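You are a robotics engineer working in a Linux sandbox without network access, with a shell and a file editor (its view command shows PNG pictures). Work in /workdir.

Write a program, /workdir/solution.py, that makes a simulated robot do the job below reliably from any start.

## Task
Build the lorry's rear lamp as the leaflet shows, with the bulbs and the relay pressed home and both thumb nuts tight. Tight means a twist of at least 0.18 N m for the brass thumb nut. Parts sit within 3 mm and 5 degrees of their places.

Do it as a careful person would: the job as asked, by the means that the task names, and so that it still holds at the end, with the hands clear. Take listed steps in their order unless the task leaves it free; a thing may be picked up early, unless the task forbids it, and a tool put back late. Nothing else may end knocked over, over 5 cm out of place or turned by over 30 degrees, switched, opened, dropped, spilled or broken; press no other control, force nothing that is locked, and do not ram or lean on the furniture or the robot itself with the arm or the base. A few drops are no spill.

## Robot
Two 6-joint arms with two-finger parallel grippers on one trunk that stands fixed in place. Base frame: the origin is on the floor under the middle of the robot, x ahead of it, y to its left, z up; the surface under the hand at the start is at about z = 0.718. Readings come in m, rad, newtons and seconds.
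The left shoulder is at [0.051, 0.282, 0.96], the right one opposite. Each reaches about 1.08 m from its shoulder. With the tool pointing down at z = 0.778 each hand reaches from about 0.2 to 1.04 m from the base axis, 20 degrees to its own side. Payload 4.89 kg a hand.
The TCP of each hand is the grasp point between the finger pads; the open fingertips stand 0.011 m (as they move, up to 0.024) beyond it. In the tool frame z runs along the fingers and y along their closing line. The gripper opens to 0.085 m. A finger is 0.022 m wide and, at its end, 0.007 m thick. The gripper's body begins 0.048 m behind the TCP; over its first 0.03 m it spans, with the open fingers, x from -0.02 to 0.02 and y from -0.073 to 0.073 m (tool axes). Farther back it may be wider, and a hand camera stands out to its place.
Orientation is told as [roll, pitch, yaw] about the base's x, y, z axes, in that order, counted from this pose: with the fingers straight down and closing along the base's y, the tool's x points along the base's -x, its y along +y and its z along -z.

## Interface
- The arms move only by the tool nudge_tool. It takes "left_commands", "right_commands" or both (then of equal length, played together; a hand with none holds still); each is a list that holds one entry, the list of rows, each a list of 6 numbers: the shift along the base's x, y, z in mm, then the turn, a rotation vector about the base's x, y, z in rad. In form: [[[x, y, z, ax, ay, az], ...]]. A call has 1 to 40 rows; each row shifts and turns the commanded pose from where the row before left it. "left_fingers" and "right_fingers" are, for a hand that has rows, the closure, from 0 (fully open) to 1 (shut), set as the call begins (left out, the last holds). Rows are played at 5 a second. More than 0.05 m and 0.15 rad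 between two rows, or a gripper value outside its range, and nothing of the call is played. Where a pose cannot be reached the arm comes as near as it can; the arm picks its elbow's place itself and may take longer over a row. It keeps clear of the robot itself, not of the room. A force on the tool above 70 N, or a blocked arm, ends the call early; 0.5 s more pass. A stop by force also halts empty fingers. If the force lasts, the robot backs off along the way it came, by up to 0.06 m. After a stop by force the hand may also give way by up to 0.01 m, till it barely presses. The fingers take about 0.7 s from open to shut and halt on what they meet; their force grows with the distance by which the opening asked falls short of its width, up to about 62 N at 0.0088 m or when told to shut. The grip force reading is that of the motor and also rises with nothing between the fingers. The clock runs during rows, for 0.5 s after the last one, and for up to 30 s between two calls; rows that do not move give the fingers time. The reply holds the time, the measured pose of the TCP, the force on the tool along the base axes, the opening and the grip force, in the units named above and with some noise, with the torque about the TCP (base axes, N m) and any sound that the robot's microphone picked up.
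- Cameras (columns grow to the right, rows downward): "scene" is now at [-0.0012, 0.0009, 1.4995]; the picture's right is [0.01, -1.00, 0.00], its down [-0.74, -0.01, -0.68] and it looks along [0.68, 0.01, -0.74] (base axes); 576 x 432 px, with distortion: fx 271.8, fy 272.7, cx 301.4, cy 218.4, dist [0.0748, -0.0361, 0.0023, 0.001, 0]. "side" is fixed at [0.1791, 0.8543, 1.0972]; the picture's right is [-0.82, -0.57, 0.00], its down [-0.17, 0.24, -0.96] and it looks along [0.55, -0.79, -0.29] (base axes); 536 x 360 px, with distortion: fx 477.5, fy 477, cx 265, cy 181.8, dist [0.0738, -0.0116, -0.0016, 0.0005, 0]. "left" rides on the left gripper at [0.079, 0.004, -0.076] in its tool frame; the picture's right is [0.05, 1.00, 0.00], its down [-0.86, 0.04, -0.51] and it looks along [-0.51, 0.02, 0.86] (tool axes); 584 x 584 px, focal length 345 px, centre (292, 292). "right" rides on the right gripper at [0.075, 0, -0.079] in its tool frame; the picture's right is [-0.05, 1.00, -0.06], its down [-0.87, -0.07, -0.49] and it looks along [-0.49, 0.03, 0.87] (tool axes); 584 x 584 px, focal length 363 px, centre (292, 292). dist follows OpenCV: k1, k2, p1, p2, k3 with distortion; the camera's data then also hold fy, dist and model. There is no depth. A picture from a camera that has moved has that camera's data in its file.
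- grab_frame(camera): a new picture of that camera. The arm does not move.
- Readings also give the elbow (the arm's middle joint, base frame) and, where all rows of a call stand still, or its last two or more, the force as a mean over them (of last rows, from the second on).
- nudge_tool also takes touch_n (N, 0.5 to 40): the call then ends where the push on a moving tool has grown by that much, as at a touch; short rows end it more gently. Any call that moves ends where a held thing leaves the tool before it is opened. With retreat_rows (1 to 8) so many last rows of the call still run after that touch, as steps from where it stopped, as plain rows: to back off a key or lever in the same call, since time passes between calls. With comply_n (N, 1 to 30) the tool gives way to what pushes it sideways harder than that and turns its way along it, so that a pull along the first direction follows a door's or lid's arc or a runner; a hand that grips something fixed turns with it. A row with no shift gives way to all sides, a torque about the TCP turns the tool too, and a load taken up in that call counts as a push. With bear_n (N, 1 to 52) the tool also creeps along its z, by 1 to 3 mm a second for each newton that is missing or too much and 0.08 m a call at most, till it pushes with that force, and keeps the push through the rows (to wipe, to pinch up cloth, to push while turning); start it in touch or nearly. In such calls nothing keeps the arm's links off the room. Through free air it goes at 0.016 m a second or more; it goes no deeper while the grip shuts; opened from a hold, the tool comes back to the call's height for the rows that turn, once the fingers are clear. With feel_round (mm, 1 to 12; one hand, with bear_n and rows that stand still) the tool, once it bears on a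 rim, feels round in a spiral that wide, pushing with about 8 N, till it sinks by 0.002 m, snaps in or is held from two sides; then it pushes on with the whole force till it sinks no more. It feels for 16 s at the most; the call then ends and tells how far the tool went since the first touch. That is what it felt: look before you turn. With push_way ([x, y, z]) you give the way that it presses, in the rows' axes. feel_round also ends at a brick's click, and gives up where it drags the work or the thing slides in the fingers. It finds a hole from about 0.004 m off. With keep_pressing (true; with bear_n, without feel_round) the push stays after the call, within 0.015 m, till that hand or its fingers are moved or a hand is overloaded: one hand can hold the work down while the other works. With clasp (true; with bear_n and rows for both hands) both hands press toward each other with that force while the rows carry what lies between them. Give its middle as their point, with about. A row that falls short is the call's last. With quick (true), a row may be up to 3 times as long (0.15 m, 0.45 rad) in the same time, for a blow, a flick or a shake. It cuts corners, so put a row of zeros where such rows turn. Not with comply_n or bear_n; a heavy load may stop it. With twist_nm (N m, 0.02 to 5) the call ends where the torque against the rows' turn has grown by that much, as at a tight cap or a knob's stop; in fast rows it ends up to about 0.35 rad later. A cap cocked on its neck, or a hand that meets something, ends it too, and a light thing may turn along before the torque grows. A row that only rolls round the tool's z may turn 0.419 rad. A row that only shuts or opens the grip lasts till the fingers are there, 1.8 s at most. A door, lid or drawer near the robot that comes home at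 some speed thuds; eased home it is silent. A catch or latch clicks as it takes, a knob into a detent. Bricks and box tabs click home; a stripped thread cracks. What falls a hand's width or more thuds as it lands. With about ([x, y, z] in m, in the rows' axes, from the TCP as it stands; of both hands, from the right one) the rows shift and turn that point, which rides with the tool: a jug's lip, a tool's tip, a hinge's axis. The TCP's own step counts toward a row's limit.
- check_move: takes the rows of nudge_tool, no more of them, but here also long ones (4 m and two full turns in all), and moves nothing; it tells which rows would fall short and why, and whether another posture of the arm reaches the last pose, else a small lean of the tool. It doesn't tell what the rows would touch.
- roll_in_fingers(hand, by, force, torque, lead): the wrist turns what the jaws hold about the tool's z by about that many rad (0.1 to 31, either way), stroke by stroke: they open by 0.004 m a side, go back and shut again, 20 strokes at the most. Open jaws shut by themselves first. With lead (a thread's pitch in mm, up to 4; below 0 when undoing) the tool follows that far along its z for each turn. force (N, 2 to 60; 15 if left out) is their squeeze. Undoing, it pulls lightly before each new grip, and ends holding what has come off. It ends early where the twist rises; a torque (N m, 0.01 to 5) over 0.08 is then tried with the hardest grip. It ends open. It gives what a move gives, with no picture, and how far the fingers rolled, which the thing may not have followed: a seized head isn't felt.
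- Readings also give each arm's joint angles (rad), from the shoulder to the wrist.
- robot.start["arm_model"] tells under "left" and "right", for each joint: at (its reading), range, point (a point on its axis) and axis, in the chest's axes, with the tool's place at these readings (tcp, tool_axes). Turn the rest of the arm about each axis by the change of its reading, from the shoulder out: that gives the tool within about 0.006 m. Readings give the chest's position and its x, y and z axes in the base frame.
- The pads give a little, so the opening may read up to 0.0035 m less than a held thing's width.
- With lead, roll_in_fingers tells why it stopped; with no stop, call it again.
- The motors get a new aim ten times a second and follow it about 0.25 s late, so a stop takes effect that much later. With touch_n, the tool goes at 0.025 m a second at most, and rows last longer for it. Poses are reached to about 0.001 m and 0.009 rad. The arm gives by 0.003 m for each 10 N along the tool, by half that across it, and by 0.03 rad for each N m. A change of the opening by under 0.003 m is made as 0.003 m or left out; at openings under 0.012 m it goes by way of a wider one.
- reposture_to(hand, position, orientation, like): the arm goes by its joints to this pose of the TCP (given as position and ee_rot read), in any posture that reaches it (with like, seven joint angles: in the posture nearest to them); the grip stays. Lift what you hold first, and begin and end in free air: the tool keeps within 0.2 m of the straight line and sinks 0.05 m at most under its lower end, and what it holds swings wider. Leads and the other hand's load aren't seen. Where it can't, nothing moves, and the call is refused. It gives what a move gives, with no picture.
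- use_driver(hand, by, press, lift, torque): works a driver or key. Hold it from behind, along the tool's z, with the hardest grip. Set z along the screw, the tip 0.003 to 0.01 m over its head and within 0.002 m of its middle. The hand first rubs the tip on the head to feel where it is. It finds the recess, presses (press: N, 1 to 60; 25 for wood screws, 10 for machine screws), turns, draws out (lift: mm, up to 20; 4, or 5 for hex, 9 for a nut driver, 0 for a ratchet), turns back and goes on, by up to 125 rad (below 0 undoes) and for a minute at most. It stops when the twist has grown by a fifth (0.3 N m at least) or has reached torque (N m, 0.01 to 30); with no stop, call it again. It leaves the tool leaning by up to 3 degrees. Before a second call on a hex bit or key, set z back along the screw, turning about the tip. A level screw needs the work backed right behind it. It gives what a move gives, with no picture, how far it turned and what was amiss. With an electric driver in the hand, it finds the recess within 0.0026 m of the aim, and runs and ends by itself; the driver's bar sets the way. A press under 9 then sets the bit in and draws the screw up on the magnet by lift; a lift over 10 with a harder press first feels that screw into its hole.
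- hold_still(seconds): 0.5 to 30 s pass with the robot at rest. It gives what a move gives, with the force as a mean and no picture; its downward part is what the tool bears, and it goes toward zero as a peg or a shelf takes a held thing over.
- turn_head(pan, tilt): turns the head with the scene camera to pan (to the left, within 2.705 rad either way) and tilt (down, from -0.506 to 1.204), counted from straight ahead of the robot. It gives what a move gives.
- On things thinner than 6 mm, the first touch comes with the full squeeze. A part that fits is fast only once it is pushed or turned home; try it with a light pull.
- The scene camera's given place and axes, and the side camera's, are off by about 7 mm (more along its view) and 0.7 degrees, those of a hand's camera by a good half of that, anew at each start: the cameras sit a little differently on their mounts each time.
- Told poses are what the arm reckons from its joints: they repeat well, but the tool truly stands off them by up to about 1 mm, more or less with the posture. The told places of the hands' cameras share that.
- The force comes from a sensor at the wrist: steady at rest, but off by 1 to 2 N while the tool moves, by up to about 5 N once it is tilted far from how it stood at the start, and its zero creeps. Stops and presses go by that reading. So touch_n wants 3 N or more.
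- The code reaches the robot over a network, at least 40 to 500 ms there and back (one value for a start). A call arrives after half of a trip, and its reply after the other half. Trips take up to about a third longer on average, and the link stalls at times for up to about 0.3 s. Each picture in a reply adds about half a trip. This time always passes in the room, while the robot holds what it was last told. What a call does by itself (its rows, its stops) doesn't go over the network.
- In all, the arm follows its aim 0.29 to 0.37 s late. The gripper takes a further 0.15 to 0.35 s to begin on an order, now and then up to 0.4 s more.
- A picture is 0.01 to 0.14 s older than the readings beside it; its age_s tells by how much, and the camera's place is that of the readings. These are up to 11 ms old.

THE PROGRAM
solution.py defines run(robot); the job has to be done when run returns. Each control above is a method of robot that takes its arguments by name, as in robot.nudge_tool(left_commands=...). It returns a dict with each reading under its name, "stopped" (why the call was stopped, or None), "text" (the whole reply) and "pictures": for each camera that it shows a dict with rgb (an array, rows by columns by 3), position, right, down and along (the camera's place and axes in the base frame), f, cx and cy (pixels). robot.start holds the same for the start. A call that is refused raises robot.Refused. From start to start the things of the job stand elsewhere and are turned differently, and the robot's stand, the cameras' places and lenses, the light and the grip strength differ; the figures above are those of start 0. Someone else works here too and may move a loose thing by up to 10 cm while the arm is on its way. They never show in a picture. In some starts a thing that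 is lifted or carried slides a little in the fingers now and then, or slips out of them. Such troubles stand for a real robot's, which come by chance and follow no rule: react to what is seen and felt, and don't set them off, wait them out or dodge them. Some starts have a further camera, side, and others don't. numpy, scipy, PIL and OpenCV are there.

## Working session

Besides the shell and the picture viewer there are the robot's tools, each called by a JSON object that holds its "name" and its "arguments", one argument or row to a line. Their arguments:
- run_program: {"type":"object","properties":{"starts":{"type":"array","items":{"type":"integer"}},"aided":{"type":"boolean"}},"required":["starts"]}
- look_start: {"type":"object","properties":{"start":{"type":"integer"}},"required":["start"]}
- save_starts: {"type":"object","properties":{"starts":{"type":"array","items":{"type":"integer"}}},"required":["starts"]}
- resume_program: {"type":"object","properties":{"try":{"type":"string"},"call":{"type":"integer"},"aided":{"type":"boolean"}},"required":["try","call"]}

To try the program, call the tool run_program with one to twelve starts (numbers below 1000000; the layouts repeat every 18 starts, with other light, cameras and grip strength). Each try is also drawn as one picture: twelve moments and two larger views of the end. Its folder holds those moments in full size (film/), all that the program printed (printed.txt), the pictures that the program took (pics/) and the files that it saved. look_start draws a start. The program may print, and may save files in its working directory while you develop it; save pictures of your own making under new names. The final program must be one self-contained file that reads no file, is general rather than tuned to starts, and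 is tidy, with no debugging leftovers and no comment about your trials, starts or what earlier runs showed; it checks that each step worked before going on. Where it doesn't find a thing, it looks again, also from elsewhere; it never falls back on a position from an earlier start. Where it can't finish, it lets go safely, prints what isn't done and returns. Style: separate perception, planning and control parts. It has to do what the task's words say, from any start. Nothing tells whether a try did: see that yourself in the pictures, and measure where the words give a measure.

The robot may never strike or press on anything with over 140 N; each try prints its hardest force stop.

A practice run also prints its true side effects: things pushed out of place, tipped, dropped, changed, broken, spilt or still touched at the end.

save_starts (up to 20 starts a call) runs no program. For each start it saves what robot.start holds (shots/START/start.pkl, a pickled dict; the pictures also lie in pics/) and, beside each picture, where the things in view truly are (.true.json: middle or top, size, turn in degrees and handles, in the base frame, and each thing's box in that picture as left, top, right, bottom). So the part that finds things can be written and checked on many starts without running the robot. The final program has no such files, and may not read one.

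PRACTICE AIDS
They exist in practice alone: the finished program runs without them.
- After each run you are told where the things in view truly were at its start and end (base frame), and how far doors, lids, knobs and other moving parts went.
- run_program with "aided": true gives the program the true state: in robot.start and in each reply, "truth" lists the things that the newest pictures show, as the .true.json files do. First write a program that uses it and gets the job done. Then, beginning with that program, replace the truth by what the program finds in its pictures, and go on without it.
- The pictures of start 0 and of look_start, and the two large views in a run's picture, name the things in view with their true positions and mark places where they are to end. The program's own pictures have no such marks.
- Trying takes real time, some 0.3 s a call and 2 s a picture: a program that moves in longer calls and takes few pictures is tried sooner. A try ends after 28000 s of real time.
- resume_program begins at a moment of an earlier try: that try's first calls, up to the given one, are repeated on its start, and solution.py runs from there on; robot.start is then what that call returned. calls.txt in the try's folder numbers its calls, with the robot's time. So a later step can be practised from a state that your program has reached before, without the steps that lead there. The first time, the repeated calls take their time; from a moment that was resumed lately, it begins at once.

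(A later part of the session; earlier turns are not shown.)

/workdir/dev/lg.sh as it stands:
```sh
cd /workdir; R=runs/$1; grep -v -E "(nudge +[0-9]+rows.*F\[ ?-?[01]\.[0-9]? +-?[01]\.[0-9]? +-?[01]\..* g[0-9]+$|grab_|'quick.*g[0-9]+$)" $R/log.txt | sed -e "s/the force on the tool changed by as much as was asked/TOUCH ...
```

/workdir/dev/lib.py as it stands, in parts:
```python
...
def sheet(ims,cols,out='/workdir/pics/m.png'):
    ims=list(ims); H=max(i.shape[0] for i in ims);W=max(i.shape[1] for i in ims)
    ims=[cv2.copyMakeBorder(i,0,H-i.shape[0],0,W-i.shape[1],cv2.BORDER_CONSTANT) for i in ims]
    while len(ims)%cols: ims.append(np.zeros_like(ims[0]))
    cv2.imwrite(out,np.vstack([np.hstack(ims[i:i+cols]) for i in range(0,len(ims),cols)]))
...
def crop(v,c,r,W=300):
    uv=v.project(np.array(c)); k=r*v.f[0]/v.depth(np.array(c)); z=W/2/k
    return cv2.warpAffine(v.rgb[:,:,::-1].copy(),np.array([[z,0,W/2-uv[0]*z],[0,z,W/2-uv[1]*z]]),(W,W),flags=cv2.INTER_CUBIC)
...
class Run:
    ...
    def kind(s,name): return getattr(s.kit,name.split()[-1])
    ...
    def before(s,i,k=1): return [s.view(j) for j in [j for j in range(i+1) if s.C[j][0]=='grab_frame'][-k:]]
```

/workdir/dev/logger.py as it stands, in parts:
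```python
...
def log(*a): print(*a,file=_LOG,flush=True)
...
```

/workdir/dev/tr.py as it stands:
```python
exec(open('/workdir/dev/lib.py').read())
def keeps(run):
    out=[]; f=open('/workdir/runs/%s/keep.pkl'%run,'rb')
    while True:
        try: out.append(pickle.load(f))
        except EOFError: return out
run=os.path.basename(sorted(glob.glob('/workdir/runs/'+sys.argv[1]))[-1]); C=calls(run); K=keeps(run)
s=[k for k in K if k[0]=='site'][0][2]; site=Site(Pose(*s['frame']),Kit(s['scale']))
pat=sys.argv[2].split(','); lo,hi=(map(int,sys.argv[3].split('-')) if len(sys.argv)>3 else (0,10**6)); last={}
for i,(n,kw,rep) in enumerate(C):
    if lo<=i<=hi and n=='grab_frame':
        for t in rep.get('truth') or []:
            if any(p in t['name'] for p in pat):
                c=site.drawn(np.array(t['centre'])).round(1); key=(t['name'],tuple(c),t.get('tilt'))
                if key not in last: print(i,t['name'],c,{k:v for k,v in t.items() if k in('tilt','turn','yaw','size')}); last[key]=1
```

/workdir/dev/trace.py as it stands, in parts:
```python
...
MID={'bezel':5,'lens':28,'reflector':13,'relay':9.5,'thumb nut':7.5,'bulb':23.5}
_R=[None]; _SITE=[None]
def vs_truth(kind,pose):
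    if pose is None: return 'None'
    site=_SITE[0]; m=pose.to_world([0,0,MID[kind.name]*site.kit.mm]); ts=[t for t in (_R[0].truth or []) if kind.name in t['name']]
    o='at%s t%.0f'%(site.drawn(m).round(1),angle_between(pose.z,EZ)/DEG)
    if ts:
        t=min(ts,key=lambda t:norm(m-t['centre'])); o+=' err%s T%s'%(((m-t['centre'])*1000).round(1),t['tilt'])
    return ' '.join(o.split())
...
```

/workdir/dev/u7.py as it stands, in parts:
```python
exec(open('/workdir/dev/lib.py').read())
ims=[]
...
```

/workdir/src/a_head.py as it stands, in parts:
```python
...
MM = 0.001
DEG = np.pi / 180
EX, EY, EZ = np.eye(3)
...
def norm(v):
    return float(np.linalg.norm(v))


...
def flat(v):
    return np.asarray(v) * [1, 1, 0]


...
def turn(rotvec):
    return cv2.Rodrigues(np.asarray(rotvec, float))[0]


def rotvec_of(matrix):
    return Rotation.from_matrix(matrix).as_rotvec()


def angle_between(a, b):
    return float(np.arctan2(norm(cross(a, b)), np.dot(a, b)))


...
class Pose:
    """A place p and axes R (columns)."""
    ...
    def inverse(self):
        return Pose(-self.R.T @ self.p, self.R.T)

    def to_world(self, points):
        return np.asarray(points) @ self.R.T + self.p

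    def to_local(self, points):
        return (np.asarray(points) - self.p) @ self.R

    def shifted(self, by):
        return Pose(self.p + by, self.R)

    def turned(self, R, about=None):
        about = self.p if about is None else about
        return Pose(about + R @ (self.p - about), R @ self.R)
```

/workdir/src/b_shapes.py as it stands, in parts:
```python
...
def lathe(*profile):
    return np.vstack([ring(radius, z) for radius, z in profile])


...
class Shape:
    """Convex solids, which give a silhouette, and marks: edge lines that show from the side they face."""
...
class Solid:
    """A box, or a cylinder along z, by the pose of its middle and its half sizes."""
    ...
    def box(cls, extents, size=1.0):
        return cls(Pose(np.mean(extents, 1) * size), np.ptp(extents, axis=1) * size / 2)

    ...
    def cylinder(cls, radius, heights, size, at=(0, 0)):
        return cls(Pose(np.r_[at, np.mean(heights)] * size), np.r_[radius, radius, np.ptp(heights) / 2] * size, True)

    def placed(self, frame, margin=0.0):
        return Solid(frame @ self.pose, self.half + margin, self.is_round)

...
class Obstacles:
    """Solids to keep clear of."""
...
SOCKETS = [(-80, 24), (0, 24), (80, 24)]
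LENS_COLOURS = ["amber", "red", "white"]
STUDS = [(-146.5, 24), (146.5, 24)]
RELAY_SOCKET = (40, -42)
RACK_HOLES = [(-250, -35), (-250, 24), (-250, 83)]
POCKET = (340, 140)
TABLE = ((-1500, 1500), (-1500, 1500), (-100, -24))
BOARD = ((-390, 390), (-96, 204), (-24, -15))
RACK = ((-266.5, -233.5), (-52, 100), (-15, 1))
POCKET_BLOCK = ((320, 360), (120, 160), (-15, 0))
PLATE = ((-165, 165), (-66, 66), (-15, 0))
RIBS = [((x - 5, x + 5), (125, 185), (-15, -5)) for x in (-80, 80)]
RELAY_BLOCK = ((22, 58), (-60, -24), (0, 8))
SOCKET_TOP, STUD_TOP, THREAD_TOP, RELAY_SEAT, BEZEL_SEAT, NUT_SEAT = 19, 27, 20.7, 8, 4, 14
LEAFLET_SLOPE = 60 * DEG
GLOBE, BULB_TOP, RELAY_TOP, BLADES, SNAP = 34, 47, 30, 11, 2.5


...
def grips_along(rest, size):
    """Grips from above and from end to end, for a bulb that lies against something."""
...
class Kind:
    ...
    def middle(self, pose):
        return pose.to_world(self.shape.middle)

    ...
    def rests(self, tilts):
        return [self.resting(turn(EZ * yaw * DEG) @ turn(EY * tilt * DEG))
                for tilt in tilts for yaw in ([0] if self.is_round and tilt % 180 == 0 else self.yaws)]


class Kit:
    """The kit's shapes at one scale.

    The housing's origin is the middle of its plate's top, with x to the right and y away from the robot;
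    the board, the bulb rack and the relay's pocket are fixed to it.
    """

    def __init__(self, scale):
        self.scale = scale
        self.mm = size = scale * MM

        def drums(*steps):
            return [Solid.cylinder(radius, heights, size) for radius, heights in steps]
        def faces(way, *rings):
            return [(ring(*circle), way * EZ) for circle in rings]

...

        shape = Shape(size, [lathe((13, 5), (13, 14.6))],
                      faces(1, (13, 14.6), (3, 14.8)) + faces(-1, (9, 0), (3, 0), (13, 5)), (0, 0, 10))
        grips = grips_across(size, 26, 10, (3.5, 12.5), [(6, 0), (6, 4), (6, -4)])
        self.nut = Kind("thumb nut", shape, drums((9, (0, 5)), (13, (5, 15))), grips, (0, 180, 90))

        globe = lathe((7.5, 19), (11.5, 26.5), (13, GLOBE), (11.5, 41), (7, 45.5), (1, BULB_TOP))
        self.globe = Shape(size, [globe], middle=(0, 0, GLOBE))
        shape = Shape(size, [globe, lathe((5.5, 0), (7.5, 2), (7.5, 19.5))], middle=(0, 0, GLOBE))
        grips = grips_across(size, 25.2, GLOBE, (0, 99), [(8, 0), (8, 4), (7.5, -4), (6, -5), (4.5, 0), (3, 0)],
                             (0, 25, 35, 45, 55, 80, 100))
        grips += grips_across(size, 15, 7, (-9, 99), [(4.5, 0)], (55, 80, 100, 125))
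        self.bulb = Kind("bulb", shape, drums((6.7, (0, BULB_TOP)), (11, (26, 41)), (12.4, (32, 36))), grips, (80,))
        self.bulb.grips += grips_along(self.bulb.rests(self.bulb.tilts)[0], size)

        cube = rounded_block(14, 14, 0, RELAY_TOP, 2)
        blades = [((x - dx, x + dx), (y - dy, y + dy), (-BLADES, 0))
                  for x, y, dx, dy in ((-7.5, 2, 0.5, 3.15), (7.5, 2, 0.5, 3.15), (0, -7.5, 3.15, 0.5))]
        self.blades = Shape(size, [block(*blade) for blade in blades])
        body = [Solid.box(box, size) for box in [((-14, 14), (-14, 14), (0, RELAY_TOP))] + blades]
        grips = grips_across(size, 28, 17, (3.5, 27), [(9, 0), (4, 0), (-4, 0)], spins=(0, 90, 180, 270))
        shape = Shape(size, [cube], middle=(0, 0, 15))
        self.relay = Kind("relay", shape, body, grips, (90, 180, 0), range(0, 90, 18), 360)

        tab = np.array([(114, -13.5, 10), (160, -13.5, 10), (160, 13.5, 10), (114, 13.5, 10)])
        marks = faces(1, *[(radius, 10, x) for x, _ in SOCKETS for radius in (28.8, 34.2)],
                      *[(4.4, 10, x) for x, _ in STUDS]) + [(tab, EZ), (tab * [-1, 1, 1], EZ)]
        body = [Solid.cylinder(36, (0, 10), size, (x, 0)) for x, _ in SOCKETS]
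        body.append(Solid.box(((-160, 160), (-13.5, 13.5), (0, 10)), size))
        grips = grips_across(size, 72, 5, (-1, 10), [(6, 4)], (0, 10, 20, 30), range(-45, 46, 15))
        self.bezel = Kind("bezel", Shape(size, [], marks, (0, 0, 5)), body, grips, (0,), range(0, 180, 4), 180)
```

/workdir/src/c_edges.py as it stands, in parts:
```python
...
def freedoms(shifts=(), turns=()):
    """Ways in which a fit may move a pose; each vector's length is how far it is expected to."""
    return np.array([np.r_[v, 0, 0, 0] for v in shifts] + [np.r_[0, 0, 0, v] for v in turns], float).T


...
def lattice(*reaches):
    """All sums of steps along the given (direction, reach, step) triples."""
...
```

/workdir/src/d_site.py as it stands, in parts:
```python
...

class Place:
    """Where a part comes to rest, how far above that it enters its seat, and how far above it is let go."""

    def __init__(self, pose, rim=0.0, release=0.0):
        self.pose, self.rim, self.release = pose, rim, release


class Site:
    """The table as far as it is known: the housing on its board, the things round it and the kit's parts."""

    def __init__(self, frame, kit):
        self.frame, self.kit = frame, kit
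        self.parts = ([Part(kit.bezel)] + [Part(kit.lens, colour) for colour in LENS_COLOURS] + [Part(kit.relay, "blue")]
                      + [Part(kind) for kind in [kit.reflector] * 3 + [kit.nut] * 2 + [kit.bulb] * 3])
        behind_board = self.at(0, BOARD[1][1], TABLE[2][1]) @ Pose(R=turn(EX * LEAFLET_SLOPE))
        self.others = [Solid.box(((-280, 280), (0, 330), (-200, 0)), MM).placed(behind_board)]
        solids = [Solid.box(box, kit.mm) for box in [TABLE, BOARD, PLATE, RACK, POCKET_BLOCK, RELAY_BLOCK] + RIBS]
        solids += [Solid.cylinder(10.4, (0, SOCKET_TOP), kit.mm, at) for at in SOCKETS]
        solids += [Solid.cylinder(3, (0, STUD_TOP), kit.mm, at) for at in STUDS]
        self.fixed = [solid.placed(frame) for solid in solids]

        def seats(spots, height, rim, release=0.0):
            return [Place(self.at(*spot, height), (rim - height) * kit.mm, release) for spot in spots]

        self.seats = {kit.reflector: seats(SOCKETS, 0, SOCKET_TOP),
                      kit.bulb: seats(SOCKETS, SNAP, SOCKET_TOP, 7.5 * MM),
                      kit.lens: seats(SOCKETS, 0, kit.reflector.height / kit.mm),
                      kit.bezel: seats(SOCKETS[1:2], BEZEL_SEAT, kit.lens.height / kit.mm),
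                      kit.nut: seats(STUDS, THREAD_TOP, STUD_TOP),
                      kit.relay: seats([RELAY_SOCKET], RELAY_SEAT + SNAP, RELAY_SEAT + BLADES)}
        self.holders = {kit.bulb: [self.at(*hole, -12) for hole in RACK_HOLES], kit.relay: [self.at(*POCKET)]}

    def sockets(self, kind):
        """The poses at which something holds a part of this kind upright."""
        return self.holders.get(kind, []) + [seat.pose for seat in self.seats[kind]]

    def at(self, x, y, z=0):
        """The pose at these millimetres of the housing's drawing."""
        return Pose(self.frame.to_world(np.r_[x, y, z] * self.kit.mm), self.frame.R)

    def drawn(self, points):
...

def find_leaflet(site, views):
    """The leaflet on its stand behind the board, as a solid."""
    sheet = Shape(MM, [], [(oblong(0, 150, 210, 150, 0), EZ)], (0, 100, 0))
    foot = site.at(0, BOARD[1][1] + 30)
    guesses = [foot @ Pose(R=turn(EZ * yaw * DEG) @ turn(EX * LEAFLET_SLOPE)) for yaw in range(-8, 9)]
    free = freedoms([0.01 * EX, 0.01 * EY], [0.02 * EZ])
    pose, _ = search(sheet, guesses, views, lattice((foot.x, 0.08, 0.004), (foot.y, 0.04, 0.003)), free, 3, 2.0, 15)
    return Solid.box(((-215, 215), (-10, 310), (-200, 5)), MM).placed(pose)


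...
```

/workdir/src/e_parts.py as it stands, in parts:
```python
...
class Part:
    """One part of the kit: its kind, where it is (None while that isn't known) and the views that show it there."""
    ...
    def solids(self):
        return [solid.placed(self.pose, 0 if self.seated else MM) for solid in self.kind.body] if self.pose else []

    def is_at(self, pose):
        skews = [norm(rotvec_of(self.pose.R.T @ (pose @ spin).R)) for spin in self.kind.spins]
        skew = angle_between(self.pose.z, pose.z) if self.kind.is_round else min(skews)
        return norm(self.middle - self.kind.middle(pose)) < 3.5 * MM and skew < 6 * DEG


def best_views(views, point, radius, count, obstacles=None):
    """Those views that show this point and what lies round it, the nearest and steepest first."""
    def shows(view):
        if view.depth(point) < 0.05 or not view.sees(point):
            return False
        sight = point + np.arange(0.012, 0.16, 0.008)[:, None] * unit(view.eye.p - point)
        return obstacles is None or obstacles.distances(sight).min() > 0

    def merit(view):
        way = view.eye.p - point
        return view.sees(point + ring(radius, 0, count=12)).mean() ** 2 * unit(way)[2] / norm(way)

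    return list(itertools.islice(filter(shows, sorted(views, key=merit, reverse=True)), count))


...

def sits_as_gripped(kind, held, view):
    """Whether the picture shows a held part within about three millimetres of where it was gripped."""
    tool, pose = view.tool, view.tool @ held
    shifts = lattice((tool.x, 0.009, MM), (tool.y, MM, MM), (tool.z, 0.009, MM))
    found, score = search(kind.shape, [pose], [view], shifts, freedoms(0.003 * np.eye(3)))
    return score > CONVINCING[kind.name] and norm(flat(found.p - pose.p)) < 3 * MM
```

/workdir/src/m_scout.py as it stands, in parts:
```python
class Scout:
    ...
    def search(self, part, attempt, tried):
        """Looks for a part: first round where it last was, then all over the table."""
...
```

View /workdir/pics/m.png

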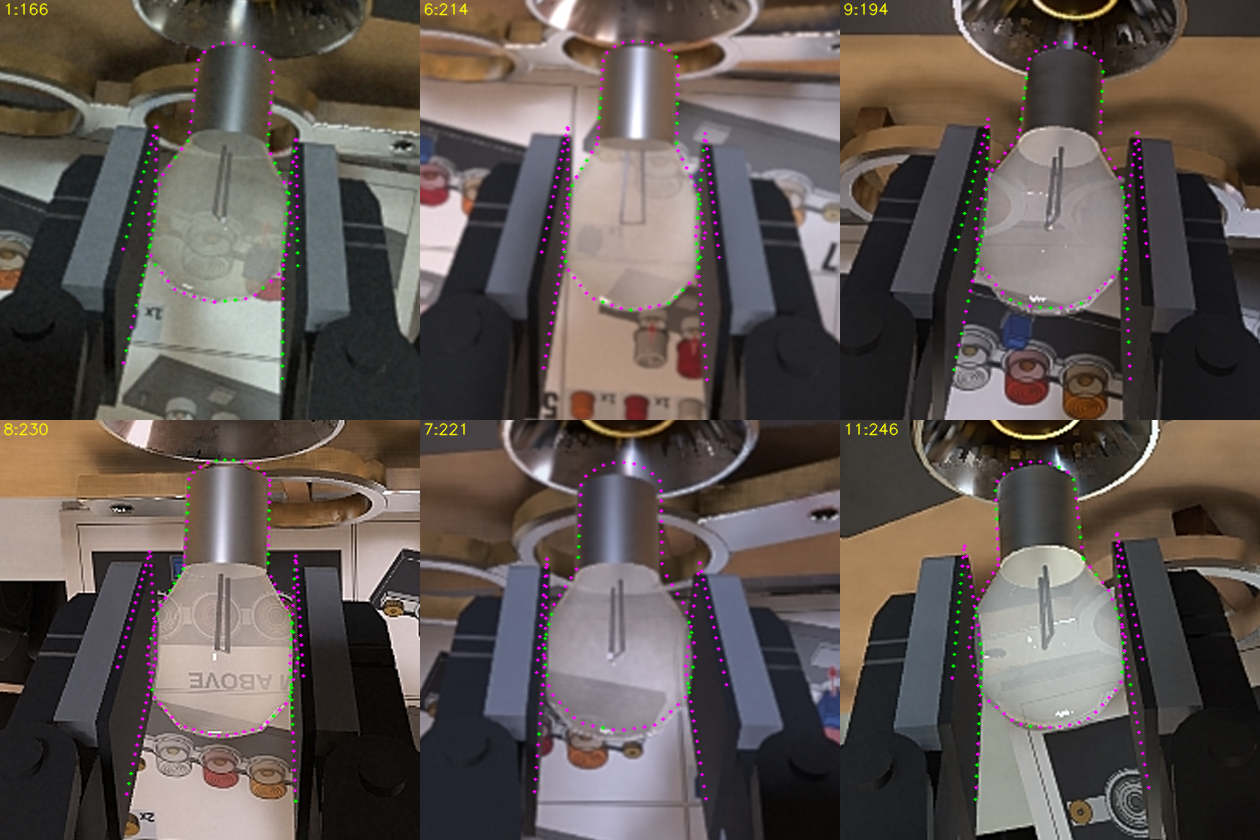

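```bash
cd /workdir && cat > dev/u8.py <<'EOF'
import re,glob,sys,numpy as np
rows=[]
for f in sorted(glob.glob('runs/%s_start*/log.txt'%sys.argv[1])):
    s=f.split('start')[1].split('/')[0]; cur=None; pend=None
    for l in open(f):
        if pend and l.split()[0] in('INHAND','SEEN','NOTSEEN','EXAMINE'):
            rows.append((pend[0],pend[1]+' -> '+l.split()[0]+' T'+(re.findall(r' T(\d+)',l) or ['?'])[0])); pend=None
        if l.startswith('INHAND') and 'bulb' in l:
            e=re.findall(r'err\[([^\]]*)\]',l); w=l.split()
            cur=dict(s=s,n=w[1],kind=w[2],err=np.array(e[-1].split(),float) if e else np.full(3,99),ev=[],T=re.findall(r' [tT](\d+)',l)[-2:])
        elif cur and l.startswith('#') and ('touch_n' in l and 'stopped' in l or 'bear_n' in l):
            z=float(re.search(r' p\[([^\]]*)\]',l).group(1).split()[2]); m=re.search(r"touch': \[([^\]]*)\]",l)
            lat='(%.1f)'%(1000*np.hypot(*eval(m.group(1))[:2])) if m else ''
            cur['ev'].append(('F' if 'feel' in l else 't',z,lat))
        elif cur and l.startswith('LOWER'):
            h=float(re.search(r'\[([^\]]*)\]',l).group(1).split()[2])
            if cur['ev']: z0=cur['ev'][-1][1]-h; pend=(np.hypot(*cur['err'][:2]),'%s%s e%.1f/%.1f %s %s'%(s,cur['n'],np.hypot(*cur['err'][:2]),cur['err'][2],'/'.join(cur['T']),' '.join('%s%.1f%s'%(a,z-z0-cur['err'][2],lat) for a,z,lat in cur['ev'])))
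            cur=None
for r in sorted(rows):
    if r[0]>2.5: print(r[1])
EOF
python3 dev/u8.py 011
```

```text
6#251 e2.7/-0.8 7/0 t13.3 F0.6(0.1) t0.6 -> SEEN T0
3#221 e2.8/-1.3 7/1 t15.9 F11.4(4.7) t11.5 F8.1(1.2) t8.1 F4.5(1.9) -> INHAND T19
10#225 e2.9/-7.1 56/80 t3.0 -> EXAMINE T81
3#233 e4.2/-2.3 8/19 t16.9 F8.7(5.3) t9.0 F8.4(0.3) -> INHAND T5
7#279 e5.0/0.7 8/1 t12.7 F6.0(6.5) t5.2 F3.4(4.8) t3.0 -> SEEN T0
2#222 e5.1/-2.4 1/1 t16.1 F8.6(3.8) t8.8 F-2.0(4.8) t-2.5 -> SEEN T0
9#194 e5.2/-2.0 0/0 t14.8 F2.3(2.0) t2.3 -> SEEN T0
9#284 e5.5/-1.1 0/1 t15.4 F3.1(2.2) t3.0 -> SEEN T0
10#189 e5.5/-2.7 8/2 t17.2 F8.7(0.9) t8.6 F1.3(8.7) t1.3 -> SEEN T0
7#329 e5.8/-0.5 0/10 t6.0 F6.3(2.3) -> INHAND T14
7#318 e5.9/-0.0 8/1 t14.1 F5.7(0.4) t5.7 F5.8(1.9) -> INHAND T10
3#242 e6.1/-1.0 10/5 t15.5 F13.0(5.0) t12.7 F6.8(8.6) t7.1 F7.2(3.0) -> EXAMINE T81
6#214 e6.7/-0.8 0/0 t15.6 F13.2(0.9) t13.1 F7.2(8.1) t6.9 F0.4(5.8) -> INHAND T53
4#310 e6.8/-1.6 8/1 t16.3 F8.4(1.4) t8.4 F1.1(5.8) t0.3 -> SEEN T0
7#271 e7.0/-0.7 1/1 t14.8 F10.8(3.6) t10.3 F9.4(1.0) -> INHAND T1
6#170 e7.8/-3.4 8/3 t15.0 F13.1(6.2) t13.1 F10.2(4.9) t10.1 F5.9(7.3) -> INHAND T27
7#412 e7.9/-11.7 0/89 t11.1 -> SEEN T103
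3#287 e9.5/-6.8 0/70 t3.5 -> NOTSEEN T104
4#202 e11.0/2.4 24/3 t11.6 F4.8(4.5) t4.9 F3.0(1.8) t2.8 F0.1(9.8) -> INHAND T67
7#221 e11.2/-2.5 8/1 t16.0 F7.2(3.4) t6.1 -> NOTSEEN T81
1#166 e11.8/-4.9 0/1 t14.9 F11.8(2.2) t11.9 F7.1(4.3) t7.3 -> NOTSEEN T81
6#165 e12.8/-5.9 0/0 t15.5 F14.6(0.7) -> INHAND T3
4#214 e14.1/-8.6 1/67 t10.4 -> NOTSEEN T45
9#230 e15.0/11.6 8/7 t16.3 t13.5 F11.0(0.7) t11.0 F8.2(2.3) t8.2 F5.2(2.9) -> INHAND T2
7#337 e16.2/-3.8 8/14 t12.3 F-0.1(5.3) t-0.2 -> NOTSEEN T172
9#239 e22.7/-9.1 31/2 t26.1 F20.5(2.8) t20.2 F0.5(6.5) -> INHAND T132
6#181 e24.7/-15.2 7/27 t13.8 -> NOTSEEN T81
```

```bash
cd /workdir && grep -E "^EXAMINE.*bulb" runs/011_start{1,3,5,7}/log.txt | sed 's/runs.011_start//; s/.log.txt:EXAMINE//' | grep -E "None|at\[ ?-?[0-9]?[0-9]\." | cut -c1-100; python3 dev/tr.py 011_start5 bulb 190-400 | cut -c1-50,80-; sh dev/lg.sh 011_start5 170 | awk '/STEP bulb/{n++} n==2' | head -24
```

```text
1 #153 bulb at[ 30.2 -140.2 -12.4] t80 err[-0.4 0. 1.3] T80 s0.18
1 #181 bulb None was at[-80. 24. 26.] t0 err[98.5 23.3 28.2] T81
1 #191 bulb at[-67.2 -83.7 -3.4] t80 err[-0.1 0.2 0.7] T81 s0.38
1 #213 bulb at[ -44.2 -211.6 -12.4] t80 err[-0.3 0.6 1.3] T80 s0.24
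1 #242 bulb None was at[-80. 24. 26.] t0 err[-1.5 -2.7 -4.8] T68
1 #253 bulb None was at[-246.8 82.9 22. ] t23 err[ 35.8 158.1 -8.6] T68
1 #263 bulb None was at[-250. -38.1 20.5] t9 err[-76.7 148.6 -9.9] T68
1 #301 bulb None was at[-250.9 24.1 20.2] t9 err[-19.2 155.8 -10.2] T68
1 #338 bulb None was at[351.8 226.8 -18.5] t78 err[ 231.3 -382.1 -46.4] T68
3 #262 bulb at[ -60.4 -205.6 -22.8] t6 err[ 9.1 1.4 -9. ] T81 s0.27
3 #270 bulb at[ -59.9 -204.2 -22.8] t9 err[11.5 0.8 -8.9] T80 s0.23
3 #279 bulb at[ -59.8 -206.9 -21.6] t11 err[ 8.8 0.8 -7.8] T80 s0.25
3 #301 bulb at[-1.4 24.2 18.7] t2 err[ 10.6 1.2 -12.6] T104 s0.24
3 #306 bulb at[ 0.1 23.7 17.8] t9 err[ 10.1 -0.3 -13.5] T104 s0.27
3 #311 bulb at[ 0.1 23.8 17.3] t9 err[ 10.2 -0.3 -14. ] T104 s0.30
3 #316 bulb at[ 0.2 24.2 17.1] t8 err[ 10.6 -0.4 -14.2] T104 s0.31
3 #321 bulb at[ 0.1 24.4 16.4] t9 err[ 10.8 -0.3 -14.9] T104 s0.31
5 #174 bulb None was at[-80. 24. 26.] t0 err[-11.8 3.5 -6.6] T44
5 #184 bulb None was at[-252.4 24.2 20.7] t6 err[-50.8 57. 24.3] T80
5 #194 bulb None was at[-242.9 -34.2 22.2] t39 err[43.3 0.5 25.7] T80
5 #232 bulb None was at[-140.4 -57. -0.5] t83 err[ 12.8 -97.9 3.4] T80
7 #235 bulb None was at[-80. 24. 26.] t0 err[108.3 -9. 31. ] T81
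7 #245 bulb at[-85.3 -85.6 -3.4] t80 err[ 0.5 -0.3 2. ] T81 s0.43
7 #264 bulb at[ -65.4 -211.2 -12.4] t80 err[0.2 0.1 2.1] T80 s0.30
7 #352 bulb None was at[ 0. 24. 26.] t0 err[ 44.7 -30.8 3. ] T172
7 #368 bulb at[-17.6 -22.6 11.6] t80 err[ -0.6 -12. -11.2] T172 s0.20
7 #377 bulb None was at[-17.6 -22.6 11.6] t80 err[ -0.6 -12. -11.2] T172
7 #387 bulb at[-37.8 -17.8 11.6] t80 err[ 4.7 7.7 -11.2] T172 s0.20
7 #400 bulb at[-37.1 -16.9 11.5] t80 err[ 5.7 7. -11.2] T172 s0.20
7 #429 bulb at[ 0.7 23.7 26. ] t0 err[-9.6 2.5 -4. ] T103 s0.27
7 #437 bulb at[ 0.7 23.8 26. ] t0 err[-9.5 2.5 -4. ] T103 s0.25
190 lamp bulb [-238.8  -78.1   -4. ] {'size': [0.06.0, 'tilt': 80}
190 lamp bulb [-198.7   80.6   -4. ] {'size': [0.0.0, 'tilt': 80}
190 lamp bulb [-77.4  36.3  32.7] {'size': [0.026, 'tilt': 44}
```

```bash
cd /workdir && cat > dev/u9.py <<'EOF'
exec(open('/workdir/dev/lib.py').read())
ims=[];RS={}
for a in sys.argv[1:]:
    s,n=a.split(':'); R=RS.get(s) or Run('011_start'+s); RS={s:R}; k=[k for k in R.K if k[0]=='examine' and k[1]==int(n)][0][2]; g=R.kit.bulb.middle(Pose(*k['guess']))
    for v in R.before(int(n),2):
        t=min([t for t in v.truth if 'bulb' in t['name']],key=lambda t:norm(g-t['centre']))
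        im=crop(v,t['centre'],.04,210); cv2.putText(im,a+' T%d'%t['tilt'],(3,14),0,.5,(0,255,255)); ims.append(im)
sheet(ims,6)
EOF
python3 dev/u9.py 1:153 1:213 1:242 3:262 3:301 5:174 7:368 7:429 7:264
```

```text
(no output)
```

View /workdir/pics/m.png

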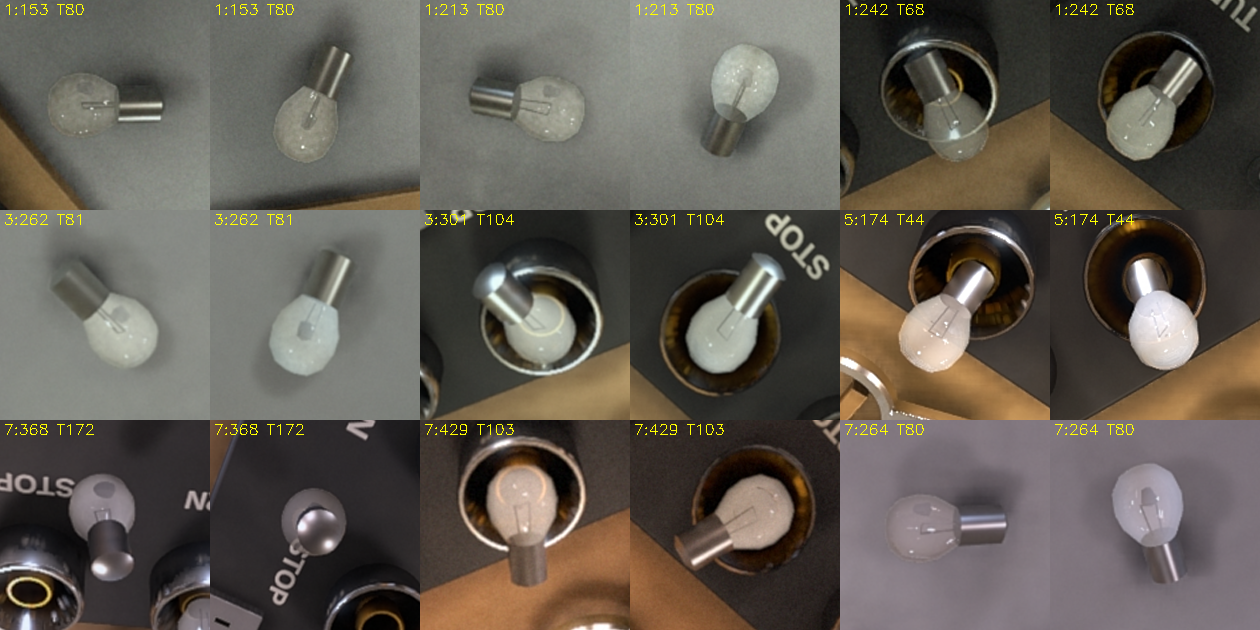

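```bash
cd /workdir && cp -r src /tmp/src_011 && python3 - <<'EOF'
def sub(p,old,new,cnt=1):
    s=open(p).read(); assert old in s,(p,old); open(p,'w').write(s.replace(old,new,cnt))
def between(p,a,b,new):
    s=open(p).read(); i=s.index(a); j=s.index(b,i) if b else len(s); open(p,'w').write(s[:i]+new+s[j:])
B='src/b_shapes.py'; D='src/d_site.py'; E='src/e_parts.py'; H='src/h_plans.py'; M='src/m_scout.py'
sub(B,'''        shape = Shape(size, [globe, lathe((5.5, 0), (7.5, 2), (7.5, 19.5))], middle=(0, 0, GLOBE))
''','''        shape = Shape(size, [globe, lathe((5.5, 0), (7.5, 2), (7.5, 19.5))],
                      faces(99, (7.5, 19)) + faces(-99, (7.5, 19)), (0, 0, GLOBE))
''')
sub(B,"grips, (80,))\n        self.bulb.grips += grips_along(self.bulb.rests(self.bulb.tilts)[0], size)","grips, (80, 172))\n        self.bulb.grips += grips_along(self.bulb.rests(self.bulb.tilts)[0], size)")
sub(B,"[(6, 4)], (0, 10, 20, 30)","[(6, 4), (3, 4)], (0, 10, 20, 30)")
sub(B,'''SOCKET_TOP, STUD_TOP, THREAD_TOP, RELAY_SEAT, BEZEL_SEAT, NUT_SEAT = 19, 27, 20.7, 8, 4, 14
LEAFLET_SLOPE = 60 * DEG
GLOBE, BULB_TOP, RELAY_TOP, BLADES, SNAP = 34, 47, 30, 11, 2.5
''','''SOCKET_TOP, STUD_TOP, RELAY_SEAT = 19, 27, 8
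GLOBE, BULB_TOP, RELAY_TOP, BLADES = 34, 47, 30, 11
LEAFLET_SLOPE = 60 * DEG
''')
sub(B,'''with x to the right and y away from the robot;
    the board, the bulb rack and the relay's pocket are fixed to it.''','''with x to the right and y away from the robot;
    the board with its racks is drawn as it lies under the housing at the start.''')

between(D,"class Place:","def find_leaflet",'''class Place:
    """Where a part comes to rest. The other figures are heights above that pose.

    The part enters its seat at `rim`, is safely in below `inside`, is let go at `release` and is fast at `home`.
    """

    def __init__(self, pose, rim=0.0, inside=0.02, release=0.0, home=0.0):
        self.pose, self.rim, self.inside, self.release, self.home = pose, rim, inside, release, home

    def at(self, height):
        return self.pose.shifted(EZ * height)


class Site:
    """The table as far as it is known: the board, the housing on it, the things round them and the kit's parts."""

    def __init__(self, frame, kit):
        self.frame, self.housing, self.kit = frame, frame, kit
        self.parts = ([Part(kit.bezel)] + [Part(kit.lens, colour) for colour in LENS_COLOURS] + [Part(kit.relay, "blue")]
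                      + [Part(kind) for kind in [kit.reflector] * 3 + [kit.nut] * 2 + [kit.bulb] * 3])
        behind_board = self.at(0, BOARD[1][1], TABLE[2][1]) @ Pose(R=turn(EX * LEAFLET_SLOPE))
        self.others = [Solid.box(((-280, 280), (0, 330), (-200, 0)), MM).placed(behind_board)]
        self.bench = [Solid.box(box, kit.mm).placed(frame) for box in [TABLE, BOARD, RACK, POCKET_BLOCK] + RIBS]
        self.body = ([Solid.box(box, kit.mm) for box in (PLATE, RELAY_BLOCK)]
                     + [Solid.cylinder(10.4, (0, SOCKET_TOP), kit.mm, at) for at in SOCKETS]
                     + [Solid.cylinder(3, (0, STUD_TOP), kit.mm, at) for at in STUDS])

        def seats(spots, rest, **heights):
            return [Place(self.at(*spot, rest), **{name: (z - rest) * kit.mm for name, z in heights.items()})
                    for spot in spots]

        self.seats = {kit.reflector: seats(SOCKETS, 0, rim=SOCKET_TOP, inside=11),
                      kit.bulb: seats(SOCKETS, 2.5, rim=SOCKET_TOP, inside=7.5, release=10, home=0.5),
                      kit.lens: seats(SOCKETS, 0, rim=26, inside=16),
                      kit.bezel: seats(SOCKETS[1:2], 4, rim=56, inside=36),
                      kit.nut: seats(STUDS, 20.7, rim=STUD_TOP, inside=24.5, home=14),
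                      kit.relay: seats([RELAY_SOCKET], 13.5, rim=RELAY_SEAT + BLADES, inside=16, home=RELAY_SEAT + 0.5)}
        self.holders = {kit.bulb: [self.at(*hole, -12) for hole in RACK_HOLES], kit.relay: [self.at(*POCKET)]}

    def move_housing(self, pose):
        """Notes the housing's new pose, and moves its seats and what is in them along."""
        motion, self.housing = pose @ self.housing.inverse(), pose
        for thing in itertools.chain(*self.seats.values(), (part for part in self.parts if part.seated)):
            thing.pose = motion @ thing.pose

    def sockets(self, kind):
        """The poses at which something holds a part of this kind upright."""
        seated = [seat.at(height) for seat in self.seats[kind] for height in {0, seat.home}]
        return self.holders.get(kind, []) + seated

    def at(self, x, y, z=0):
        """The pose at these millimetres of the kit's drawing."""
        return Pose(self.frame.to_world(np.r_[x, y, z] * self.kit.mm), self.frame.R)

    def floor(self, points):
        """The points of the table, the board or the housing's plate that lie under these."""
        height = self.at(0, 0, TABLE[2][1]).p[2]
        for frame, (xs, ys, zs) in ((self.frame, BOARD), (self.housing, PLATE)):
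            q = frame.to_local(points)[..., :2] / self.kit.mm
            over = ((q > (xs[0], ys[0])) & (q < (xs[1], ys[1]))).all(-1)
            height = np.where(over, frame.p[2] + zs[1] * self.kit.mm, height)
        return flat(points) + height[..., None] * EZ

    def obstacles(self, without=None):
        return Obstacles(self.bench + self.others + [solid.placed(self.housing) for solid in self.body]
                         + [solid for part in self.parts if part is not without for solid in part.solids()])

    def skyline(self):
        """Obstacles that hold wherever the loose parts are."""
        return Obstacles(self.others + [Solid.box((*TABLE[:2], (-100, 56)), self.kit.mm).placed(self.frame)])


def housing_near(site, views, reach):
    """The housing's pose if the pictures show it within this reach of where it last was, or else None."""
    last = site.housing
    guesses = [last.turned(turn(yaw)) for yaw in lattice((EZ, 4 * reach, 1.5 * DEG))]
    free = freedoms([0.005 * EX, 0.005 * EY], [0.03 * EZ])
    pose, score = search(site.kit.housing, guesses, views, lattice((EX, reach, 0.003), (EY, reach, 0.003)), free, 3, 2.5, 14)
    return pose if score > 0.3 else None


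''')

between(E,"    def is_at(self, pose):","def best_views",'''    def is_in(self, seat):
        skews = [norm(rotvec_of(self.pose.R.T @ (seat.pose @ spin).R)) for spin in self.kind.spins]
        skew = angle_between(self.pose.z, EZ) if self.kind.is_round else min(skews)
        off = self.middle - self.kind.middle(seat.pose)
        return norm(flat(off)) < 3 * MM and seat.home - 2.5 * MM < off[2] < 3 * MM and skew < 5 * DEG


''')
between(E,"def sits_as_gripped",None,"")
s=open(E).read().rstrip()+"\n"; open(E,'w').write(s)
EOF
sed -i 's/site\.drawn(/drawn(site,/g' dev/*.py; cat >> dev/lib.py <<'EOF'
def drawn(site,p): return site.frame.to_local(p)/site.kit.mm
EOF
sed -i 's/^_R=\[None\]; _SITE=\[None\]/&\ndef drawn(site,p): return site.frame.to_local(p)\/site.kit.mm/' dev/trace.py; grep -n "drawn\|site.fixed\|SNAP\|THREAD_TOP\|NUT_SEAT\|BEZEL_SEAT" src/*.py | cut -c1-140
```

```text
src/b_shapes.py:131:    drawn = MM * np.array([(0, 11, 0, 7.5), (-8, 11, 0, 11), (-37, 11, 0, 14), (-39, 19.5, 0, 16), (-46, 19.5, -2, 32)])
src/b_shapes.py:132:    return np.vstack([drawn + [tip, 0, half, half], (-0.085, 0.0195, 0.008, 0.052 + half / 2)])
src/b_shapes.py:227:    the board with its racks is drawn as it lies under the housing at the start.
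src/d_site.py:58:    def misses(state, lines, drawn):
src/d_site.py:63:                               for line, points in zip(lines, drawn)])
src/d_site.py:69:    drawn = [pose.to_local(line.points) / kit.scale for line, pose in alone]
src/d_site.py:72:        state = optimize.least_squares(misses, state, args=([line for line, _ in alone], drawn), loss=loss).x
src/d_site.py:81:            drawn = [pose.to_local(line.points) / scale for line in lines]
src/d_site.py:82:            jacobian = np.column_stack([misses(state + 1e-4 * way, lines, drawn) / 1e-4 for way in np.eye(len(state))])
src/g_reach.py:98:    for drawn_in, rise in itertools.product((0, 0.12), (0, 0.025, 0.05, 0.08, 0.12, 0.18)):
src/g_reach.py:101:        if drawn_in:
src/g_reach.py:102:            corners[1:1] = [corner.shifted(-drawn_in * EX) for corner in corners[:2]]
src/n_fitter.py:155:            if after > max(before, 0) - 0.6 * SNAP * self.kit.mm:
src/n_fitter.py:157:        part.pose = seat.pose.shifted(-EZ * SNAP * self.kit.mm)
src/n_fitter.py:163:        home = seat.pose.shifted(EZ * (NUT_SEAT - THREAD_TOP) * self.kit.mm)
```

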